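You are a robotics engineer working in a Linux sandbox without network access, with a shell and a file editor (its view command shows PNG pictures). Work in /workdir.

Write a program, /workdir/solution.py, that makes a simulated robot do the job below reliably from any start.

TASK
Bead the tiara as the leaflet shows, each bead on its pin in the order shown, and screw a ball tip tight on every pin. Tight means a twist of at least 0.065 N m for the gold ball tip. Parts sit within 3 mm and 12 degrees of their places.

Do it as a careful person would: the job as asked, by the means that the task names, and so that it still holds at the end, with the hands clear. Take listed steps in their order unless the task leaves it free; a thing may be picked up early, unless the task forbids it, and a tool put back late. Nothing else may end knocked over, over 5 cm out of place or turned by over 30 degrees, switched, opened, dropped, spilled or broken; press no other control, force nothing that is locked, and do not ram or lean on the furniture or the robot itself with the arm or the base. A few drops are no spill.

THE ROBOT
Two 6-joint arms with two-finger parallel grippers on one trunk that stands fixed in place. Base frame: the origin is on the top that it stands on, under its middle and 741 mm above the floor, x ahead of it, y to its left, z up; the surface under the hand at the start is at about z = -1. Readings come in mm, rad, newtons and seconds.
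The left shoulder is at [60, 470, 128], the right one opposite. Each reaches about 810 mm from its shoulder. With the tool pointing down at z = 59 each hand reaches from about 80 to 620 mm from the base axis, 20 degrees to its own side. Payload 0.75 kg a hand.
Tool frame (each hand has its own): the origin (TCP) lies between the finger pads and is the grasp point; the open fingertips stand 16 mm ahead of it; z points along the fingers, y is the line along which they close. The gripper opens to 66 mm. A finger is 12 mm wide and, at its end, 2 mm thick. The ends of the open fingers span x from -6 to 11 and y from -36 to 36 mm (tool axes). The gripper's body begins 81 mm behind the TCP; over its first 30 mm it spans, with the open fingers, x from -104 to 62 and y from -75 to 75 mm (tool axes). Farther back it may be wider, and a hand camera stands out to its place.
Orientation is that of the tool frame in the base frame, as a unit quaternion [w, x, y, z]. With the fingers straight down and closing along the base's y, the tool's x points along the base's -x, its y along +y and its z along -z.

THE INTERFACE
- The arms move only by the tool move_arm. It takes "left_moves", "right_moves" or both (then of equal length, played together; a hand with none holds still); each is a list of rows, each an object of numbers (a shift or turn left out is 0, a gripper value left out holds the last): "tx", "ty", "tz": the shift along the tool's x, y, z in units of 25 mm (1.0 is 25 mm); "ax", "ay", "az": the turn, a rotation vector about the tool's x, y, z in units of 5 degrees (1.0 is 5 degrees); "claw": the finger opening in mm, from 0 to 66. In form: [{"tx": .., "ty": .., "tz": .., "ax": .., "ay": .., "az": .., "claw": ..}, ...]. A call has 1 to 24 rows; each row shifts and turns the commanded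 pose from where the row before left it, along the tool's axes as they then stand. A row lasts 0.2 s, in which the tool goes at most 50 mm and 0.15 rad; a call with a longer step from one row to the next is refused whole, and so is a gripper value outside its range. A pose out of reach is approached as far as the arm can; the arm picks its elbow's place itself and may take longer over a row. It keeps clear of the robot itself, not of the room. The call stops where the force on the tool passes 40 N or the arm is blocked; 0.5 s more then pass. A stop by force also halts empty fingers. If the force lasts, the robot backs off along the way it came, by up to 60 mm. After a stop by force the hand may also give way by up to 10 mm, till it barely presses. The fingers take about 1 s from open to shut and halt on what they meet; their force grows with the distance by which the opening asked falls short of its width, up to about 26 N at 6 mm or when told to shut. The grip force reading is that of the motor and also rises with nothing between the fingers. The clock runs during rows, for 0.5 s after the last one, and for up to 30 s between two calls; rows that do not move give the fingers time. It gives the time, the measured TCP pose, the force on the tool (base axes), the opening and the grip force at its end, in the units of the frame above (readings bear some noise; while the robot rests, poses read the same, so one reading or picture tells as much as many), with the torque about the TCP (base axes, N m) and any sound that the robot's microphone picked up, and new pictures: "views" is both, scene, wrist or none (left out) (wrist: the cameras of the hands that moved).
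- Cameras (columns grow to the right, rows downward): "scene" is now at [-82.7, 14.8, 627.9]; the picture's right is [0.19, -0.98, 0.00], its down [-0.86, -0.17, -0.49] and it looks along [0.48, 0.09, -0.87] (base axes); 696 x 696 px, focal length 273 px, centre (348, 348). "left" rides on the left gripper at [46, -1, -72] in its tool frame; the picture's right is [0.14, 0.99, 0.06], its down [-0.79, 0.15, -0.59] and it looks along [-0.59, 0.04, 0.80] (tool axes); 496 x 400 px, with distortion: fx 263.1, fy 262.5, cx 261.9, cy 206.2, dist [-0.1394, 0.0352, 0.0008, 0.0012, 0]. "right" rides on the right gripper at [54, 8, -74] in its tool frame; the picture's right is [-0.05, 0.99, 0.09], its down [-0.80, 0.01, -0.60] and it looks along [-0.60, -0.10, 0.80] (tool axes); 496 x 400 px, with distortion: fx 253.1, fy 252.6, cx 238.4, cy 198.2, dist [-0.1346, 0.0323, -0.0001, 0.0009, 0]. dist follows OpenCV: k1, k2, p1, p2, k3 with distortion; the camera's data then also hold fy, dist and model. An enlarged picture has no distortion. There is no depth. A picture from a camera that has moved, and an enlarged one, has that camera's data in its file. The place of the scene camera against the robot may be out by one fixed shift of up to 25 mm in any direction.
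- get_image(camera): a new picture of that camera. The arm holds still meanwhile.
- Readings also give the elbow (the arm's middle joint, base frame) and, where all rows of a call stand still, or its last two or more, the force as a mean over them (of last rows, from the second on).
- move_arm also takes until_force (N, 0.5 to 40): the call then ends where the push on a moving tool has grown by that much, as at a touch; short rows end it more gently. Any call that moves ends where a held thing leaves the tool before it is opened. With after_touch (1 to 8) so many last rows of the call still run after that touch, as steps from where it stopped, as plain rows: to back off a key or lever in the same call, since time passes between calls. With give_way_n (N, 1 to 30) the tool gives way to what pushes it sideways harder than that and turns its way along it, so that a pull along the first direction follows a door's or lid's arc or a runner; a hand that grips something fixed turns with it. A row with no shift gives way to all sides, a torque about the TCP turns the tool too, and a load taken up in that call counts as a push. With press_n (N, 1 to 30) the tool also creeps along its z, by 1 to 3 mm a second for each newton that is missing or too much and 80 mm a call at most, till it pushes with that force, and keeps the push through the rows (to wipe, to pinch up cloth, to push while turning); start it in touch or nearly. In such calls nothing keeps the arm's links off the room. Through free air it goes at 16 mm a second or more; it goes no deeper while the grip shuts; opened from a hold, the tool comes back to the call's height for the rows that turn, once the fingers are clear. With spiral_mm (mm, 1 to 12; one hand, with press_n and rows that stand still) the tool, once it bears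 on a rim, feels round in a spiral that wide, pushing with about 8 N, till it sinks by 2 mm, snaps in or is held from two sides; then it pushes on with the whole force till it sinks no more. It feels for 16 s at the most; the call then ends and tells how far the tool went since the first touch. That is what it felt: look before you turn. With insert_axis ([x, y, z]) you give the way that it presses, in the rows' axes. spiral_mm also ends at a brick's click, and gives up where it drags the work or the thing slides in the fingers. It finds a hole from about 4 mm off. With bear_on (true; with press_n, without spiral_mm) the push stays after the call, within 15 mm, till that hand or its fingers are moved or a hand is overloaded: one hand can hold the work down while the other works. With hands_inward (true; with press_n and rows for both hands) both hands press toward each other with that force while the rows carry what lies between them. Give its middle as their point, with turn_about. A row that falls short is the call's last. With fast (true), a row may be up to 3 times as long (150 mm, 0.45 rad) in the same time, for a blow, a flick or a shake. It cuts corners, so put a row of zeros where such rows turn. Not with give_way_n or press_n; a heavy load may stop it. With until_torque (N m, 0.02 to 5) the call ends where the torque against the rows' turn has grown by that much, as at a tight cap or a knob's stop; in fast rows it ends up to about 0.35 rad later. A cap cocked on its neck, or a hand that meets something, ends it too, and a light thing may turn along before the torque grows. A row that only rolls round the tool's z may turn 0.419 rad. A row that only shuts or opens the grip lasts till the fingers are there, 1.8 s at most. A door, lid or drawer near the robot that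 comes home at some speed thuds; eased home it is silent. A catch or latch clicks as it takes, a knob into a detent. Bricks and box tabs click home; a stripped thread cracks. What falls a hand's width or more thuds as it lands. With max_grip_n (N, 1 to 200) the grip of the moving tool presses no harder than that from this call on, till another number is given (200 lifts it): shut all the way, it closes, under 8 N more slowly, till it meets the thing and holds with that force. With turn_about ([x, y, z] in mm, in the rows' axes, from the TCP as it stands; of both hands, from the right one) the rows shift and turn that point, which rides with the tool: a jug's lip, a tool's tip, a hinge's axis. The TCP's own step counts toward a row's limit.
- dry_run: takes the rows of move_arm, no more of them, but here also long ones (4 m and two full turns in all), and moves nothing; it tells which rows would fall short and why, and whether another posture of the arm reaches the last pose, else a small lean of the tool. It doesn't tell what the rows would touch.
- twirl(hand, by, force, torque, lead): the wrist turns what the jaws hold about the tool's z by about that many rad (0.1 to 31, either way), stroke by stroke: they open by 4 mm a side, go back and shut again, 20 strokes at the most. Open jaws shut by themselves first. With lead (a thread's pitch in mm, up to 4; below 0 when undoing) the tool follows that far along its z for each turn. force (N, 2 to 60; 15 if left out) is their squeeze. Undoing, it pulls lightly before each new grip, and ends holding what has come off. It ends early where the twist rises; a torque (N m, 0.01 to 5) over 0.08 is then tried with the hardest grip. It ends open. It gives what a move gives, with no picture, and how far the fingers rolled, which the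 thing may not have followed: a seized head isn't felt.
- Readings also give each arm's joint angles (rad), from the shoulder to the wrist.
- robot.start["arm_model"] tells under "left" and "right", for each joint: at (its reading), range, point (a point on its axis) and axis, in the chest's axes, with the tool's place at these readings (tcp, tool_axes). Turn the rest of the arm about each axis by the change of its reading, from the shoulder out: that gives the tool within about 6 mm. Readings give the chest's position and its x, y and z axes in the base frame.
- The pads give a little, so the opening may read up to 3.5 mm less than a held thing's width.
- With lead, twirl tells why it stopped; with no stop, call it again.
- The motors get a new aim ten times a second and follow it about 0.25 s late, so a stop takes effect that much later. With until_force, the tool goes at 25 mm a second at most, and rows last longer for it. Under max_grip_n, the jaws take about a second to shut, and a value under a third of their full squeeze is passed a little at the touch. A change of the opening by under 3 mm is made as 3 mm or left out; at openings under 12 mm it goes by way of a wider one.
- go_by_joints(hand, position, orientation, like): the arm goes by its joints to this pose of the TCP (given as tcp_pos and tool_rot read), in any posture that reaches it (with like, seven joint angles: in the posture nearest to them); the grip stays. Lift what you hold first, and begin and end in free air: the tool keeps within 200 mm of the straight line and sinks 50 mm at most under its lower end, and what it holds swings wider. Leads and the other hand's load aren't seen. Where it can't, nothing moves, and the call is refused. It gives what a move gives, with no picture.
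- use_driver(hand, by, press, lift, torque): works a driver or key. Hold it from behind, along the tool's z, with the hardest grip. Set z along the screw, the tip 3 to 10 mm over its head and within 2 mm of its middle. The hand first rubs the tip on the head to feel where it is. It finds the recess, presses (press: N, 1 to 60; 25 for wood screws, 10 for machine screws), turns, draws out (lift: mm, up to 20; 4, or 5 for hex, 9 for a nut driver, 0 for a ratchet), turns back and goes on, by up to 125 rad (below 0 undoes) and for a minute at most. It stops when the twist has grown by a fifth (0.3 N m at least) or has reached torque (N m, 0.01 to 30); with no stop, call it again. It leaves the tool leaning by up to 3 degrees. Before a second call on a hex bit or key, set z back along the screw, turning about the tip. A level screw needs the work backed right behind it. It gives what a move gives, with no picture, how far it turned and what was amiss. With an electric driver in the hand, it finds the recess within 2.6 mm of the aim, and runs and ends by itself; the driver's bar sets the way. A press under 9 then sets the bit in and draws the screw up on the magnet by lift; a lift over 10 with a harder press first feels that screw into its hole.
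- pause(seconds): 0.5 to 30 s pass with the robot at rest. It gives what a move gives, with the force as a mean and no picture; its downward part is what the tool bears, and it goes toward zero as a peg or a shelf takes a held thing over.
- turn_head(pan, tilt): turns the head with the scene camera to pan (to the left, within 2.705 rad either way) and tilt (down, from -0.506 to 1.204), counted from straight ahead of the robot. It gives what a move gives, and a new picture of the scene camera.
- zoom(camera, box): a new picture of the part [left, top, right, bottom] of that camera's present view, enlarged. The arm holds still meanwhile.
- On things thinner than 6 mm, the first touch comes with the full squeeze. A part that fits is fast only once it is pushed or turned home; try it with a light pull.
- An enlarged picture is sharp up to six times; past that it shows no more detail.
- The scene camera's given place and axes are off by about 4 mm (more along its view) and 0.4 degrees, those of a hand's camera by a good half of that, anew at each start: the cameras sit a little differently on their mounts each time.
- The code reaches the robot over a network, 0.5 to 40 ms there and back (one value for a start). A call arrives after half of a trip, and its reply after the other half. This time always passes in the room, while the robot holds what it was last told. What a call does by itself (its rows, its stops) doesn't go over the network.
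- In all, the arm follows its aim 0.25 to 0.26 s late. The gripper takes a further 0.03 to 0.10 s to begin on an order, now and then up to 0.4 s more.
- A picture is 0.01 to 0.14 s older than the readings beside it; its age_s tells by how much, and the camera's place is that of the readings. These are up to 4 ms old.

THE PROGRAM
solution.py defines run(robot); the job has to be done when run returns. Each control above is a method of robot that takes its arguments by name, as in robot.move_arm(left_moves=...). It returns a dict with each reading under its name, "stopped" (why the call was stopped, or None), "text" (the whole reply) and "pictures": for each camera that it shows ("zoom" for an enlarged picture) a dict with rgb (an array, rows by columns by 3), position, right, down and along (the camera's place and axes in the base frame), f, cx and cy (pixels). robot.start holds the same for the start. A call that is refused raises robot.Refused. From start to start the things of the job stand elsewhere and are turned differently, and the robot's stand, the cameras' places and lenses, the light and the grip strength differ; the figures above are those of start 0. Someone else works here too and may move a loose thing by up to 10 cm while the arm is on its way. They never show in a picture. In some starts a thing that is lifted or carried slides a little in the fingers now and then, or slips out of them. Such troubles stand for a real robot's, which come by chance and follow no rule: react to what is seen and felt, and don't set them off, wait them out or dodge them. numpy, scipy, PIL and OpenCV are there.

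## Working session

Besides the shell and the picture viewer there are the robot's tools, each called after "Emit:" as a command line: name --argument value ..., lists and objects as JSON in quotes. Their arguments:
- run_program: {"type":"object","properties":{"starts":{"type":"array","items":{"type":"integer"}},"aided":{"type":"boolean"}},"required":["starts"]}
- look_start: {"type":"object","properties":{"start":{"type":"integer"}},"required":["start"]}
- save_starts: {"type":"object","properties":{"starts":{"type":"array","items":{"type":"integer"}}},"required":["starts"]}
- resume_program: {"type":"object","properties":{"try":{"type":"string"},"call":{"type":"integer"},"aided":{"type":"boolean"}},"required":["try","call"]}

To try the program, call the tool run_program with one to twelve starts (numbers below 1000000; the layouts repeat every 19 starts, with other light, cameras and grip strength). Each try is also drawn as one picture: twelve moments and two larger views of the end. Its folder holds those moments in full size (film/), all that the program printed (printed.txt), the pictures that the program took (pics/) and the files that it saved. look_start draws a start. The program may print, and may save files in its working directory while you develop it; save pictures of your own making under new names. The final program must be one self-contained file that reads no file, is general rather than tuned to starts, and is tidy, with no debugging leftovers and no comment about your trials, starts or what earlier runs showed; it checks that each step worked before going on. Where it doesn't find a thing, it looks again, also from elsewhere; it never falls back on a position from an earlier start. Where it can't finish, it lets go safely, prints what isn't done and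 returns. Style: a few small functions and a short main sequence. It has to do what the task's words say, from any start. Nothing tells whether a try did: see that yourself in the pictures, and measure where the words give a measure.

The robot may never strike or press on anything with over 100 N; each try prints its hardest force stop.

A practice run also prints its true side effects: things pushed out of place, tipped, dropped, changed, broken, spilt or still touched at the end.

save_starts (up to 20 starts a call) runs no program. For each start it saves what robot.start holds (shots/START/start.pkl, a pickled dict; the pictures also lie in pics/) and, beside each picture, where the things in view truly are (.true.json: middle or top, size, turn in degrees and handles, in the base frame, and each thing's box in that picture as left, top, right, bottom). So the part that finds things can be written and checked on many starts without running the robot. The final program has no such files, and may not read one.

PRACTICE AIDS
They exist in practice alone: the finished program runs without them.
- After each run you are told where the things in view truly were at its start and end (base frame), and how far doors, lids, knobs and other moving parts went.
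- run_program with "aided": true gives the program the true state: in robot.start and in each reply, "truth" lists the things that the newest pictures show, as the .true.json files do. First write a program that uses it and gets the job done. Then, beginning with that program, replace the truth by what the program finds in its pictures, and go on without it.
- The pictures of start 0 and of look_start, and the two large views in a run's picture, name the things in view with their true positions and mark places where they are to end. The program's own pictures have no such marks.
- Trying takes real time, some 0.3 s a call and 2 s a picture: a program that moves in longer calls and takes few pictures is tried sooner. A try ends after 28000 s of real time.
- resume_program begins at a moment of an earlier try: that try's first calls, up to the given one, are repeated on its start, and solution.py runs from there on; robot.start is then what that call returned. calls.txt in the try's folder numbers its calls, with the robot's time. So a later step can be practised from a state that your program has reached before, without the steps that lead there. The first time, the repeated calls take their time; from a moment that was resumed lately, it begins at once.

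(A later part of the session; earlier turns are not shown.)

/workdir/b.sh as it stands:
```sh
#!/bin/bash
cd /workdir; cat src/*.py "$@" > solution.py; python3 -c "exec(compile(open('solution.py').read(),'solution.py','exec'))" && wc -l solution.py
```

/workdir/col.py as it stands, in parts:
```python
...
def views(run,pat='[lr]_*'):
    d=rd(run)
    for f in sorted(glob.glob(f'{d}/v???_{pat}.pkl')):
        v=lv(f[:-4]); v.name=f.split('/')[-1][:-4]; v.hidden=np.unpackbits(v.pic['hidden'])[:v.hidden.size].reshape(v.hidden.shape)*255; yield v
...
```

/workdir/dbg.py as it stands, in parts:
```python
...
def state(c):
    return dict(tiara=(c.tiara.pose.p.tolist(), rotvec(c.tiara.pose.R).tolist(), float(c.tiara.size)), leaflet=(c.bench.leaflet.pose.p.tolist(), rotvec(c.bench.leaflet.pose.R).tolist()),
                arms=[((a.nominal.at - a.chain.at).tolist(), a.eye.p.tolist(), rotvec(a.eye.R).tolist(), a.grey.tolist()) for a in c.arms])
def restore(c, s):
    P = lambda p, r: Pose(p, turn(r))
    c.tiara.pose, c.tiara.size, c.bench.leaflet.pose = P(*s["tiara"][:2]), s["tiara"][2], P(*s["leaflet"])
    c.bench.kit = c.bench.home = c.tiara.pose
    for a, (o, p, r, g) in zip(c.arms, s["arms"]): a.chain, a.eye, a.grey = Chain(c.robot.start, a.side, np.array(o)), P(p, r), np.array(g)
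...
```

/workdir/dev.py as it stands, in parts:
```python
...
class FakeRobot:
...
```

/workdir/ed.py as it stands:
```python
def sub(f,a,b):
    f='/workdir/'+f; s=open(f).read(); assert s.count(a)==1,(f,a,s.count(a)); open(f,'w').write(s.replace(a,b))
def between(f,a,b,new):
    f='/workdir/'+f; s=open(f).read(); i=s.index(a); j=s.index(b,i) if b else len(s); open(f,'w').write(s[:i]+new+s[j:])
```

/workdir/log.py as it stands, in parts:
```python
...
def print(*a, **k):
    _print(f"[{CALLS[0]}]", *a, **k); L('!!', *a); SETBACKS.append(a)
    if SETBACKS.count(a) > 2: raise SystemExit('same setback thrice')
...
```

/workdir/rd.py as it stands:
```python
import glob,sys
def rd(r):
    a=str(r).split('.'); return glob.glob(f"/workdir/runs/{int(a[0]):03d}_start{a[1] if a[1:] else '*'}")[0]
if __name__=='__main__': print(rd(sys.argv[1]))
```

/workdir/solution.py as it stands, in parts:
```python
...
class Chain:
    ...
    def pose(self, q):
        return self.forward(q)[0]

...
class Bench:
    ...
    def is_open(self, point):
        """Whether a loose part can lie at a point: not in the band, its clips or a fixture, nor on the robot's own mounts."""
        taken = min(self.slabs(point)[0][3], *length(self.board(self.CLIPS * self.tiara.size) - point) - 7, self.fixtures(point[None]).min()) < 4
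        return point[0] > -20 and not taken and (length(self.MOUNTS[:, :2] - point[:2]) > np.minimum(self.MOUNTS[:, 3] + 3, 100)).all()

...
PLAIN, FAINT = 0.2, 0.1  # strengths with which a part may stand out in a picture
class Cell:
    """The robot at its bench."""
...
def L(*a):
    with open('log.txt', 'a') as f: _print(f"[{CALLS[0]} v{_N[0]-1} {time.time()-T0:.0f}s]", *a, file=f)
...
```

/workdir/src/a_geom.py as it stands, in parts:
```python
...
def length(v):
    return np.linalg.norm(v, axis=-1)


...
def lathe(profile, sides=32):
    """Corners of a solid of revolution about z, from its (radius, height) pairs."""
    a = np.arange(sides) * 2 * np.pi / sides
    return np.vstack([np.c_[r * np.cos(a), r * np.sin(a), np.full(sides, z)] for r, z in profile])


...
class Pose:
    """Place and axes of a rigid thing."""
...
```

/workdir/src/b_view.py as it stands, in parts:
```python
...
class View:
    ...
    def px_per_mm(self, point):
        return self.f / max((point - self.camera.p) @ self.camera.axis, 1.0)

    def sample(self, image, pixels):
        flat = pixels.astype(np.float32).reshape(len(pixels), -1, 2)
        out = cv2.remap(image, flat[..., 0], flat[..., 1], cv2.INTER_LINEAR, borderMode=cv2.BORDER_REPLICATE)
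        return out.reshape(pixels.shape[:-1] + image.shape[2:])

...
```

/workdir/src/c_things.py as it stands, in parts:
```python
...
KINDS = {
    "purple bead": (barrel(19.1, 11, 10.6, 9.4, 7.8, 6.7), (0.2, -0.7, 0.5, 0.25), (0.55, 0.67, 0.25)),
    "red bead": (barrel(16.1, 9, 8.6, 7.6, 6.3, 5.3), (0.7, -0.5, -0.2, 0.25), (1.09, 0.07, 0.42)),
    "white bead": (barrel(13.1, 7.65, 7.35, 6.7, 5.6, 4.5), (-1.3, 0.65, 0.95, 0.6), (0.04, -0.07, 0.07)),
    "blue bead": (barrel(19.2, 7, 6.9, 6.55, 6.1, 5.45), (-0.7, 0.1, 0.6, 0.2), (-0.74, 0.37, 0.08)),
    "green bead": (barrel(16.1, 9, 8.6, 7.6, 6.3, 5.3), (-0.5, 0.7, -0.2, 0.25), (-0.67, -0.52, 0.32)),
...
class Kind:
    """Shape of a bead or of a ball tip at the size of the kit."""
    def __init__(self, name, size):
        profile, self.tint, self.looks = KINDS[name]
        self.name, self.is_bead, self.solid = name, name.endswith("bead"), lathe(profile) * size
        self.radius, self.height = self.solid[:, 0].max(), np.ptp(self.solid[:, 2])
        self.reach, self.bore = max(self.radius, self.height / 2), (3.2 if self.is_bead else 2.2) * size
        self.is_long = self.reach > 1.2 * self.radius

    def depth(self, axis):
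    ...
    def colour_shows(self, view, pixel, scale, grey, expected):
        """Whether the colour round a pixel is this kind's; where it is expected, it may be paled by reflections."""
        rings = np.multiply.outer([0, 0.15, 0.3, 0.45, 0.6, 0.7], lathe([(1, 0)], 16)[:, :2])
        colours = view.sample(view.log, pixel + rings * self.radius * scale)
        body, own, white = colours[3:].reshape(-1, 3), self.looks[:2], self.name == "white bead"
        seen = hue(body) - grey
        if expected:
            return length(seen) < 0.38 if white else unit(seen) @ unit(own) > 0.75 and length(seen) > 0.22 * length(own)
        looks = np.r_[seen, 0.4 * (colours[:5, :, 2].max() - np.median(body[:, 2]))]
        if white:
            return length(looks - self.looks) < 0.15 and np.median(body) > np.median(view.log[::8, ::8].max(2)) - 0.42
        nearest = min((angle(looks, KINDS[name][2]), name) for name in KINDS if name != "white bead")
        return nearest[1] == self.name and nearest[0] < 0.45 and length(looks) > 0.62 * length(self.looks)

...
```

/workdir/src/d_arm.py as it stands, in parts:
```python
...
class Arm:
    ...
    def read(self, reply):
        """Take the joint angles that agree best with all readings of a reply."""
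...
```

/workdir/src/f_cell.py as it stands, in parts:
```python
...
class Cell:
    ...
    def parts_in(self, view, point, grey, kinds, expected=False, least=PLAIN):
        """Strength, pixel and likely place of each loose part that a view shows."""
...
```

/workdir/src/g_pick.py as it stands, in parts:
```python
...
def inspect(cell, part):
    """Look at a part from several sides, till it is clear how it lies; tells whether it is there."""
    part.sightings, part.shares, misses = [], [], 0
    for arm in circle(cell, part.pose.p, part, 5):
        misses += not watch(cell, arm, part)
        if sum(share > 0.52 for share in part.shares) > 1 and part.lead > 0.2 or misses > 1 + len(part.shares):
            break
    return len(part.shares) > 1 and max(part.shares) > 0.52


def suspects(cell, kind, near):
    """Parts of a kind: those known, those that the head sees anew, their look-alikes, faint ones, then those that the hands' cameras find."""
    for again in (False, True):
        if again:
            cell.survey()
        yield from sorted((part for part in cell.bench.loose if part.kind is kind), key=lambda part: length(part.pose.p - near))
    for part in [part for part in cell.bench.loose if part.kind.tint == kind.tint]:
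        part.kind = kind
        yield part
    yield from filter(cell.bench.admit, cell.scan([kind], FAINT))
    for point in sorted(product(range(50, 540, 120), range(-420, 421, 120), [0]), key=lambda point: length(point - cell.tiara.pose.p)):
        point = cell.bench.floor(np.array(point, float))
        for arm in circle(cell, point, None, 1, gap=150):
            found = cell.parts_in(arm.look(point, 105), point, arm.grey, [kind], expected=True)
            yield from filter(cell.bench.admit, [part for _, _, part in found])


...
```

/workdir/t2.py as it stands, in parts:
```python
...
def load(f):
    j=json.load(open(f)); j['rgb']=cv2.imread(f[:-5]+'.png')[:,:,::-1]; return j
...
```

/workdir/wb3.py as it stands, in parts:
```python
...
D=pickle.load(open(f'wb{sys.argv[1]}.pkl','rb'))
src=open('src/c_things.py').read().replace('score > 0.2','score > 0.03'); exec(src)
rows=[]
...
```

View /workdir/pics/a.png

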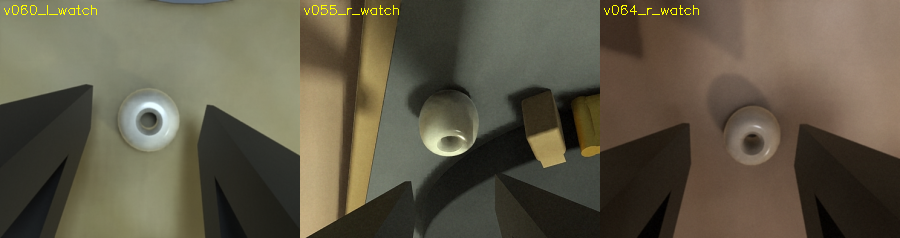

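View /workdir/runs/050_start1907/film.png

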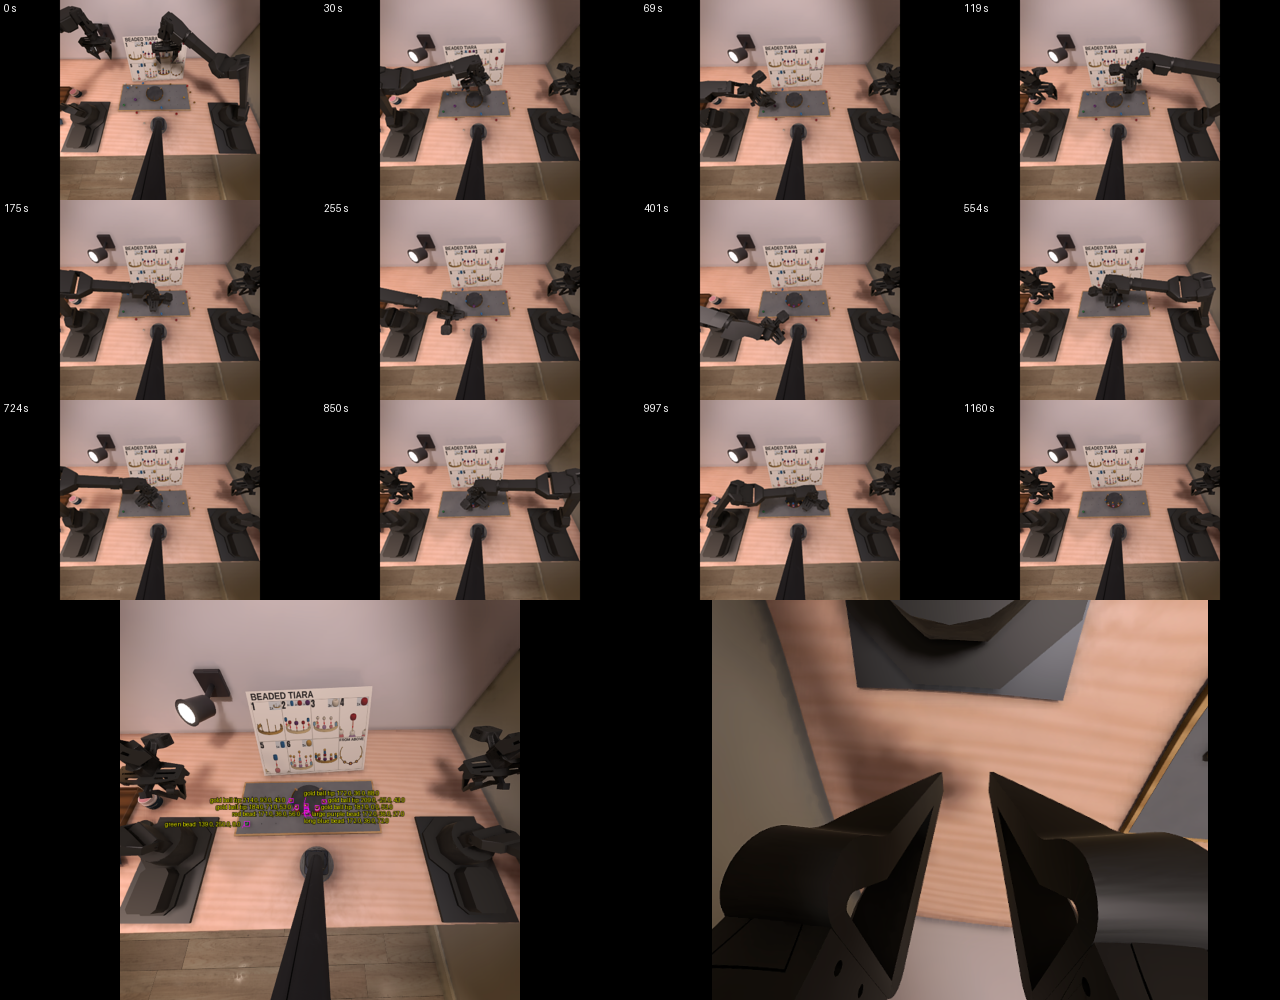

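```bash
cd /workdir && cat res.sh; ls runs/050_start1907/step*; grep STEP runs/050_start1907/log.txt
```

```text
#!/bin/bash
# res.sh run call [nsteps]: build a solution that goes on from a step's beginning
d=$(python3 /workdir/rd.py $1)
cat > /workdir/e4.py <<X


def run(robot):
    f = '$d/step$2.pkl'; s = pickle.load(open(f, 'rb')); CALLS[0] = $2
    robot = hook_robot(robot); cell = resumed(robot, '$d/start.pkl', f); pickle.dump(robot.start, open('start.pkl', 'wb')); pickle.dump(s, open('state.pkl', 'wb'))
    cell.bench.kit, cell.head, cell.lens, cell.grey = Pose(*s['kit']), Pose(*s['head']), s['lens'], s['grey']
    cell.bench.home = cell.bench.kit
    for pin, st in zip(cell.tiara.pins, s['stacks']): pin.stack = [cell.kinds[n] for n in st]
    for a, aim in zip(cell.arms, s['aims']): a.aim = aim
    cell.bench.loose = [Part(cell.kinds[n], p) for n, p in s['loose']]
    for name, kind in STEPS[STEPS.index(s['step']):][:${3:-99}]:
        do_step(cell, next(pin for pin in cell.tiara.pins if pin.name == name), cell.kinds[kind])
    let_go(cell); L('END')
X
/workdir/b.sh dbg.py log.py e4.py
runs/050_start1907/step122.pkl
runs/050_start1907/step146.pkl
runs/050_start1907/step170.pkl
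runs/050_start1907/step214.pkl
runs/050_start1907/step237.pkl
runs/050_start1907/step260.pkl
runs/050_start1907/step282.pkl
runs/050_start1907/step307.pkl
runs/050_start1907/step351.pkl
runs/050_start1907/step467.pkl
runs/050_start1907/step582.pkl
runs/050_start1907/step59.pkl
runs/050_start1907/step641.pkl
runs/050_start1907/step698.pkl
runs/050_start1907/step82.pkl
[59 v25 179s] STEP purple bead centre
[82 v30 233s] STEP blue bead left outer
[122 v39 331s] STEP red bead left inner
[146 v44 382s] STEP red bead right inner
[170 v49 439s] STEP blue bead right outer
[214 v59 547s] STEP white bead right inner
[237 v64 648s] STEP white bead centre
[260 v69 709s] STEP white bead left inner
[282 v74 767s] STEP red bead centre
[307 v79 838s] STEP blue bead centre
[351 v89 961s] STEP ball tip left inner
[467 v112 1312s] STEP ball tip right inner
[582 v135 1661s] STEP ball tip right outer
[641 v147 1897s] STEP ball tip left outer
[698 v159 2154s] STEP ball tip centre
```

```bash
cd /workdir && ./res.sh 50.1907 214 3 && cat >> solution.py <<'E'

_scan = Cell.scan; FAINTS = [0]
def _sc(self, kinds, least):
    r = _scan(self, kinds, least); L('scan', least, [(p.kind.name[:3], *p.pose.p[:2].round().astype(int).tolist()) for p in r if p.kind.name[0] == 'w'])
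    FAINTS[0] += least == FAINT
    if least == FAINT and FAINTS[0] == 1: return r[::-1]
    return [p for p in r if p.kind.name[0] != 'w']
Cell.scan = _sc
_ds = do_step
def do_step(cell, pin, kind):
    cell.bench.loose = [p for p in cell.bench.loose if p.kind.name[0] != 'w']; _ds(cell, pin, kind)
E
```

```text
1658 solution.py
```

Emit:
resume_program --try "050_start1907" --call 214

```text
start 1907: the program ran to its end; ended at 1517 s after 526 calls; force stops 0; side effects: none; picture: runs/051_start1907/film.png
truly, at the start (base frame, mm): large purple bead middle [182.0, 174.0, 10.0], turned -50.0 degrees; white bead middle [304.0, 219.0, 7.0], turned 25.0 degrees; red bead middle [86.0, 156.0, -2.0], turned 174.0 degrees; long blue bead middle [123.0, -19.0, 7.0], turned -68.0 degrees; red bead middle [305.0, -222.0, 8.0], turned 36.0 degrees; white bead middle [16.0, 97.0, -3.0], turned 42.0 degrees; red bead middle [81.0, -124.0, -2.0], turned -100.0 degrees; white bead middle [321.0, 272.0, 7.0], turned 10.0 degrees; long blue bead middle [335.0, 134.0, -3.0], turned 68.0 degrees; long blue bead middle [285.0, 245.0, 7.0], turned -31.0 degrees; gold ball tip middle [322.0, -90.0, 8.0], turned -22.0 degrees; gold ball tip middle [169.0, -262.0, -2.0], turned -89.0 degrees; gold ball tip middle [181.0, -74.0, 8.0], turned 30.0 degrees; gold ball tip middle [254.0, -243.0, -2.0], turned 115.0 degrees; gold ball tip middle [288.0, 178.0, 8.0], turned 75.0 degrees; tiara leaflet middle [465.0, 18.0, 123.0], turned -86.0 degrees
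truly, at the end (base frame, mm): large purple bead middle [175.0, 31.0, 27.0], turned -58.0 degrees; white bead middle [175.0, 31.0, 42.0], turned -99.0 degrees; red bead middle [184.0, 67.0, 26.0], turned -111.0 degrees; long blue bead middle [216.0, -26.0, 27.0], turned -6.0 degrees; white bead middle [187.0, -4.0, 40.0], turned -110.0 degrees; red bead middle [81.0, -124.0, -2.0], turned -100.0 degrees; white bead middle [184.0, 67.0, 40.0], turned -20.0 degrees; long blue bead middle [335.0, 134.0, -3.0], turned 68.0 degrees; long blue bead middle [212.0, 91.0, 27.0], turned 90.0 degrees; gold ball tip middle [322.0, -90.0, 8.0], turned -22.0 degrees; gold ball tip middle [169.0, -262.0, -2.0], turned -89.0 degrees; gold ball tip middle [181.0, -74.0, 8.0], turned 30.0 degrees; gold ball tip middle [254.0, -243.0, -2.0], turned 115.0 degrees; gold ball tip middle [288.0, 178.0, 8.0], turned 75.0 degrees; green bead middle [140.0, 251.0, 8.0], turned -89.0 degrees; yellow bead middle [204.0, -186.0, 7.0], turned -89.0 degrees
[311] white bead for the centre pin: the white bead is not where it was seen
```

```bash
cd /workdir && grep -E "STEP|scan|learn|!!|plan|take" runs/051_start1907/log.txt | cut -c1-200; grep -c "NOT SEEN" runs/051_start1907/log.txt
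```

```text
[214 v-1 442s] STEP white bead right inner
[222 v6 456s] scan 0.2 [('whi', 301, 218), ('whi', 323, 274), ('whi', 14, 94)]
[229 v13 462s] scan 0.1 [('whi', 301, 218), ('whi', 323, 274), ('whi', 14, 94)]
[231 v14 473s]   learn whit 0.74 [10.4 95.6  0.7] lean 0 az 0 lead 0.33 None
[233 v15 484s]   learn whit 0.78 [12.2 93.7 -2.6] lean 0 az 0 lead 0.81 None
[233 v15 486s]  plan left tilt 18 phi 18 open 19 direct 
[235 v16 492s]   learn whit 0.74 [11.9 93.7 -2.7] lean 0 az 0 lead 1.22 None
[239 v16 499s]  take True (array([ 2.8, -0. , 13.1]), 12.4, 28.1)
[252 v18 550s] STEP white bead centre
[260 v25 564s] scan 0.2 [('whi', 301, 218), ('whi', 323, 274)]
[267 v32 570s] scan 0.1 [('whi', 301, 218), ('whi', 323, 274)]
[273 v35 581s]   learn whit 0.41 [280.6  79.3   4.4] lean 68 az 180 lead 0.10 None
[288 v41 621s]   learn whit 0.42 [187.9  65.4  15.4] lean 71 az 77 lead 0.04 None
[294 v43 643s]   learn whit 0.37 [187.3  65.1  15.9] lean 70 az -61 lead 0.00 None
[298 v45 651s]   learn whit 0.29 [179.4  29.9  15.4] lean 70 az -165 lead 0.05 None
[300 v46 656s]   learn whit 0.41 [180.2  31.1  16.6] lean 70 az 165 lead 0.11 None
[307 v49 674s]   learn whit 0.41 [179.6  30.9  16.6] lean 70 az -165 lead 0.12 None
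[307 v49 686s]  plan right tilt 4 phi -66 open 19 stage 
[311 v50 719s] !! white bead for the centre pin: the white bead is not where it was seen
[322 v57 743s] scan 0.2 [('whi', 301, 218), ('whi', 323, 274)]
[329 v64 753s] scan 0.2 [('whi', 301, 218), ('whi', 323, 274)]
[336 v71 760s] scan 0.1 [('whi', 301, 218), ('whi', 323, 274)]
[340 v73 766s]   learn whit 0.32 [280.9  82.5   9.3] lean 90 az 166 lead 0.01 None
[342 v74 770s]   learn whit 0.31 [279.4  81.4   8.4] lean 89 az 150 lead 0.05 None
[350 v77 787s]   learn whit 0.33 [280.1  81.1   9.4] lean 89 az 135 lead 0.01 None
[358 v80 806s]   learn whit 0.46 [187.9  66.5  21.1] lean 69 az 44 lead 0.04 None
[360 v81 810s]   learn whit 0.31 [185.9  63.4  16. ] lean 70 az 45 lead 0.15 None
[363 v82 820s]   learn whit 0.44 [184.8  63.5  14.1] lean 70 az 44 lead 0.32 None
[369 v85 835s]   learn whit 0.30 [185.9  63.8  16.9] lean 71 az 94 lead 0.03 None
[371 v86 839s]   learn whit 0.40 [184.5  62.3  15.1] lean 72 az -91 lead 0.00 None
[376 v88 851s]   learn whit 0.35 [185.5  62.8  16.6] lean 70 az -149 lead 0.13 None
[378 v89 857s]   learn whit 0.31 [183.3  55.5  23. ] lean 70 az 45 lead 0.04 None
[380 v90 862s]   learn whit 0.40 [184.6  30.3  24.8] lean 69 az -134 lead 0.03 None
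[382 v91 866s]   learn whit 0.23 [180.5  26.3  17.7] lean 70 az -164 lead 0.02 None
[384 v92 873s]   learn whit 0.46 [181.9  28.9  13.9] lean 90 az 15 lead 0.14 None
[390 v94 890s]   learn whit 0.35 [180.6  28.9  15.4] lean 69 az -119 lead 0.03 None
[394 v96 900s]   learn whit 0.35 [182.3  44.1  16.9] lean 68 az 166 lead 0.08 None
[399 v98 913s]   learn whit 0.22 [170.7  32.9   3.2] lean 69 az -120 lead 0.03 None
[408 v102 935s]   learn whit 0.19 [290.6  78.9   3.6] lean 68 az 44 lead 0.02 None
[426 v108 979s]   learn whit 0.25 [185.1  62.5  13.6] lean 71 az 61 lead 0.01 None
[429 v109 988s]   learn whit 0.31 [184.5  64.   15.3] lean 71 az 60 lead 0.11 None
[432 v110 999s]   learn whit 0.41 [184.8  64.1  15.6] lean 70 az 45 lead 0.08 None
[436 v112 1008s]   learn whit 0.47 [185.7  63.   16.7] lean 71 az 61 lead 0.14 None
[465 v125 1073s]   learn whit 0.19 [301.5 218.5  13.4] lean 0 az 0 lead 0.40 None
[467 v126 1077s]   learn whit 0.85 [302.6 216.5   9.2] lean 0 az 0 lead 1.01 None
[467 v126 1078s]  plan left tilt 0 phi 0 open 23 direct 
[469 v127 1082s]   learn whit 0.81 [302.6 216.5   9.3] lean 0 az 0 lead 1.47 None
[473 v127 1091s]  take True (array([ 2.4,  0. , 11.2]), 12.4, 27.8)
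[486 v129 1127s] STEP white bead left inner
[494 v136 1139s] scan 0.2 [('whi', 316, 269)]
[501 v143 1145s] scan 0.1 [('whi', 316, 269)]
[505 v145 1152s]   learn whit 0.32 [278.   79.4   2.4] lean 92 az 14 lead 0.03 None
[507 v146 1156s]   learn whit 0.35 [279.2  80.5   6.1] lean 89 az 15 lead 0.06 None
[523 v152 1195s]   learn whit 0.44 [187.3  65.7  17.8] lean 89 az 43 lead 0.05 None
[525 v153 1200s]   learn whit 0.49 [186.3  64.5  15.4] lean 70 az 45 lead 0.11 None
[528 v154 1210s]   learn whit 0.51 [185.5  63.7  15.3] lean 70 az 105 lead 0.05 None
[532 v156 1220s]   learn whit 0.43 [185.8  63.9  15.9] lean 69 az -89 lead 0.04 None
[534 v157 1224s]   learn whit 0.29 [183.7  60.7   6.9] lean 69 az 104 lead 0.21 None
[536 v158 1229s]   learn whit 0.49 [184.1  63.1  13.7] lean 70 az 93 lead 0.01 None
[541 v160 1240s]   learn whit 0.43 [185.4  63.1  16.6] lean 70 az 93 lead 0.03 None
[551 v165 1260s]   learn whit 0.34 [188.   65.6  18.8] lean 91 az 59 lead 0.01 None
[556 v167 1271s]   learn whit 0.39 [186.5  64.6  16.9] lean 69 az 92 lead 0.04 None
[559 v168 1282s]   learn whit 0.30 [177.1  64.9   7.7] lean 91 az 59 lead 0.11 None
[574 v174 1318s]   learn whit 0.30 [299.3  50.2  32. ] lean 70 az 2 lead 0.18 None
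[664 v212 1537s]   learn whit 0.35 [ 246.8 -234.2  -16.4] lean 72 az 90 lead 0.03 None
[666 v213 1542s]   learn whit 0.33 [ 248.6 -233.4  -14.8] lean 73 az 78 lead 0.13 None
[668 v214 1547s]   learn whit 0.33 [ 249.2 -235.3  -13. ] lean 72 az 77 lead 0.28 None
[673 v216 1561s]   learn whit 0.21 [ 392.3 -204.8    5. ] lean 69 az -121 lead 0.05 None
[677 v218 1572s]   learn whit 0.40 [ 391.1 -196.9   -0.9] lean 71 az -90 lead 0.12 None
[679 v219 1576s]   learn whit 0.31 [ 391.5 -198.4   -0.4] lean 70 az -135 lead 0.09 None
[682 v220 1594s]   learn whit 0.37 [ 390.2 -195.1   -2.2] lean 70 az -90 lead 0.11 None
[694 v225 1629s]   learn whit 0.27 [ 257.  -234.8   -9.6] lean 89 az 89 lead 0.08 None
[696 v226 1634s]   learn whit 0.28 [ 262.8 -236.1   -2.9] lean 71 az 76 lead 0.10 None
[698 v227 1640s]   learn whit 0.33 [ 261.4 -234.6   -6.9] lean 70 az 135 lead 0.07 None
[719 v236 1693s]   learn whit 0.80 [318.2 271.1  13.1] lean 0 az 0 lead 0.41 None
[721 v237 1699s]   learn whit 0.82 [319.3 269.7   9.5] lean 0 az 0 lead 0.91 None
[721 v237 1700s]  plan left tilt 0 phi 0 open 23 direct 
[723 v238 1709s]   learn whit 0.84 [319.6 269.9   9.2] lean 0 az 0 lead 1.48 None
[727 v238 1720s]  take True (array([ 3.3,  0. , 11.5]), 13.1, 28.2)
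92
```

```bash
cd /workdir && cat > t1.py <<'E'
from col import *
exec(open('dbg.py').read().split('def state')[1].join(['def state','']).split('def resumed')[0])
d=rd('51.1907'); c=Cell(FakeRobot(d+'/start.pkl')); restore(c,pickle.load(open(d+'/state.pkl','rb'))); c.kinds={k:Kind(k,c.tiara.size) for k in KINDS}; k=c.kinds['white bead']
for v in list(views('51.1907','[lr]_suspects'))[-22:]:
    p=v.pic; c.tiara.pose=Pose(*p['tiara'][:2])
    for pin,st in zip(c.tiara.pins,p['tiara'][3]): pin.stack=[c.kinds[n] for n in st]
    o=[]
    for st,px,part in c.parts_in(v,p['point'],p['grey'],[k],expected=True,least=.2):
        sc=v.px_per_mm(p['point']); body=v.sample(v.log,px+np.multiply.outer([.45,.6,.7],lathe([(1,0)],16)[:,:2])*k.radius*sc).reshape(-1,3)
        true=min(length(part.pose.p[:2]-t) for t in ([302,217],[319,270]))<12
        o.append(f"{'TRUE'*int(true)}({st:.2f} b{np.median(body)-np.median(v.log[::8,::8].max(2)):.1f}{' S'*int(k.colour_shows(v,px,sc,p['grey'],False))})")
    print(v.name[:4],*o)
E
python3 t1.py
```

```text
v033 (0.23 b-0.8) (0.30 b-1.3) (0.32 b-1.5) (0.26 b-0.6) (0.48 b-0.1 S) (0.43 b-1.5)
v072 (0.22 b-0.8) (0.30 b-1.3) (0.31 b-1.5) (0.23 b-0.6) (0.39 b-1.5)
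v095 (0.51 b-0.5) (0.35 b-0.2 S) (0.26 b0.1 S)
v107 (0.27 b-0.9) (0.26 b-1.3) (0.32 b-0.1 S) (0.23 b-0.0 S)
v117 (0.22 b-0.4) (0.21 b0.1 S) (0.22 b0.1 S) (0.23 b0.5)
v124 TRUE(0.29 b-0.5) TRUE(0.69 b0.5 S) (0.36 b-0.1 S) (0.24 b-0.2) (0.20 b-0.5)
v144 (0.21 b-0.8) (0.30 b-1.3) (0.31 b-1.5) (0.25 b-0.6) (0.46 b-0.1 S)
v164 (0.57 b-0.4) (0.28 b-0.1 S) (0.25 b0.1 S) (0.32 b-0.2 S) (0.29 b0.5) (0.37 b0.1 S)
v182 (0.27 b-0.9) (0.32 b-0.0 S)
v185 (0.21 b-0.4) (0.22 b0.0 S) (0.23 b0.5)
v190 (0.36 b-0.1 S) (0.24 b-0.2)
v195 (0.24 b-0.0 S) (1.01 b0.2) (0.21 b0.0 S)
v200 (0.87 b-0.7)
v201 (0.46 b-0.3 S) (0.38 b-0.8)
v206
v207 (0.48 b-0.2 S)
v210 (0.26 b-0.1 S) (0.22 b-0.7) (0.20 b-0.5)
v223 (0.22 b-0.6) (0.24 b-0.8) (0.21 b-0.1 S)
v231
v232 (0.28 b-0.5)
v235 TRUE(0.29 b0.1 S) (0.23 b-0.7)
```

```bash
cd /workdir && python3 - <<'E'
import glob,re,collections,numpy as np
M=collections.defaultdict(list)
for f in glob.glob('runs/0*/log.txt'):
    if int(f[5:8]) not in (36,39,40,41,46,49,50): continue
    cur=[]
    for l in open(f):
        m=re.search(r'learn (\w+) +([\d.]+)',l)
        if m: cur.append((m[1],float(m[2])))
        elif ' plan ' in l:
            if len(cur)>1: M[cur[-1][0]].append((max(s for k,s in cur),f[5:-8]))
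            cur=[]
        elif any(w in l for w in ('STEP',' take','set down','survey')): cur=[]
for k,v in M.items(): print(k,len(v),sorted(v)[:6])
E
```

```text
purp 55 [(0.62, '039_start73'), (0.63, '036_start49'), (0.63, '046_start78'), (0.64, '041_start67'), (0.65, '036_start54'), (0.65, '039_start58')]
blue 258 [(0.53, '046_start112'), (0.53, '050_start1904'), (0.54, '041_start65'), (0.55, '036_start48'), (0.55, '039_start60'), (0.55, '046_start132')]
red 156 [(0.61, '039_start63'), (0.65, '036_start49'), (0.65, '039_start60'), (0.66, '046_start87'), (0.67, '036_start49'), (0.67, '036_start52')]
whit 157 [(0.74, '039_start64'), (0.78, '046_start83'), (0.79, '036_start53'), (0.79, '039_start64'), (0.79, '041_start57'), (0.79, '041_start72')]
ball 311 [(0.55, '036_start43'), (0.55, '036_start43'), (0.56, '036_start43'), (0.56, '036_start43'), (0.58, '036_start43'), (0.58, '036_start43')]
```

```bash
cd /workdir && python3 - <<'E'
from ed import sub
sub('src/c_things.py','''        self.is_long = self.reach > 1.2 * self.radius
''','''        self.is_long, self.is_white = self.reach > 1.2 * self.radius, name == "white bead"
''')
sub('src/c_things.py','''        body, own, white = colours[3:].reshape(-1, 3), self.looks[:2], self.name == "white bead"
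''','''        body, own = colours[3:].reshape(-1, 3), self.looks[:2]
''')
sub('src/c_things.py','< 0.38 if white else','< 0.38 if self.is_white else')
sub('src/c_things.py','        if white:','        if self.is_white:')
sub('src/g_pick.py','''    part.sightings, part.shares, misses = [], [], 0
''','''    part.sightings, part.shares, misses = [], [], 0
    good = 0.62 if part.kind.is_white else 0.52  # where colour tells little, the shape has to tell more
''')
sub('src/g_pick.py','sum(share > 0.52 for','sum(share > good for')
sub('src/g_pick.py','max(part.shares) > 0.52','max(part.shares) > good and cell.bench.is_open(part.pose.p)')
sub('src/g_pick.py','[kind], expected=True)','[kind], expected=True, least=0.25)')
E
./b.sh; diff old/final1.py solution.py | grep -c '^[<>]'; grep -n "pickle\|open(\|truth\|start 0\|TODO" solution.py; awk 'length>160' solution.py | wc -l; cp solution.py old/final2.py
```

```text
1511 solution.py
63
704:    def is_open(self, point):
964:                if self.bench.is_open(place):
1065:    return len(part.shares) > 1 and max(part.shares) > good and cell.bench.is_open(part.pose.p)
0
```

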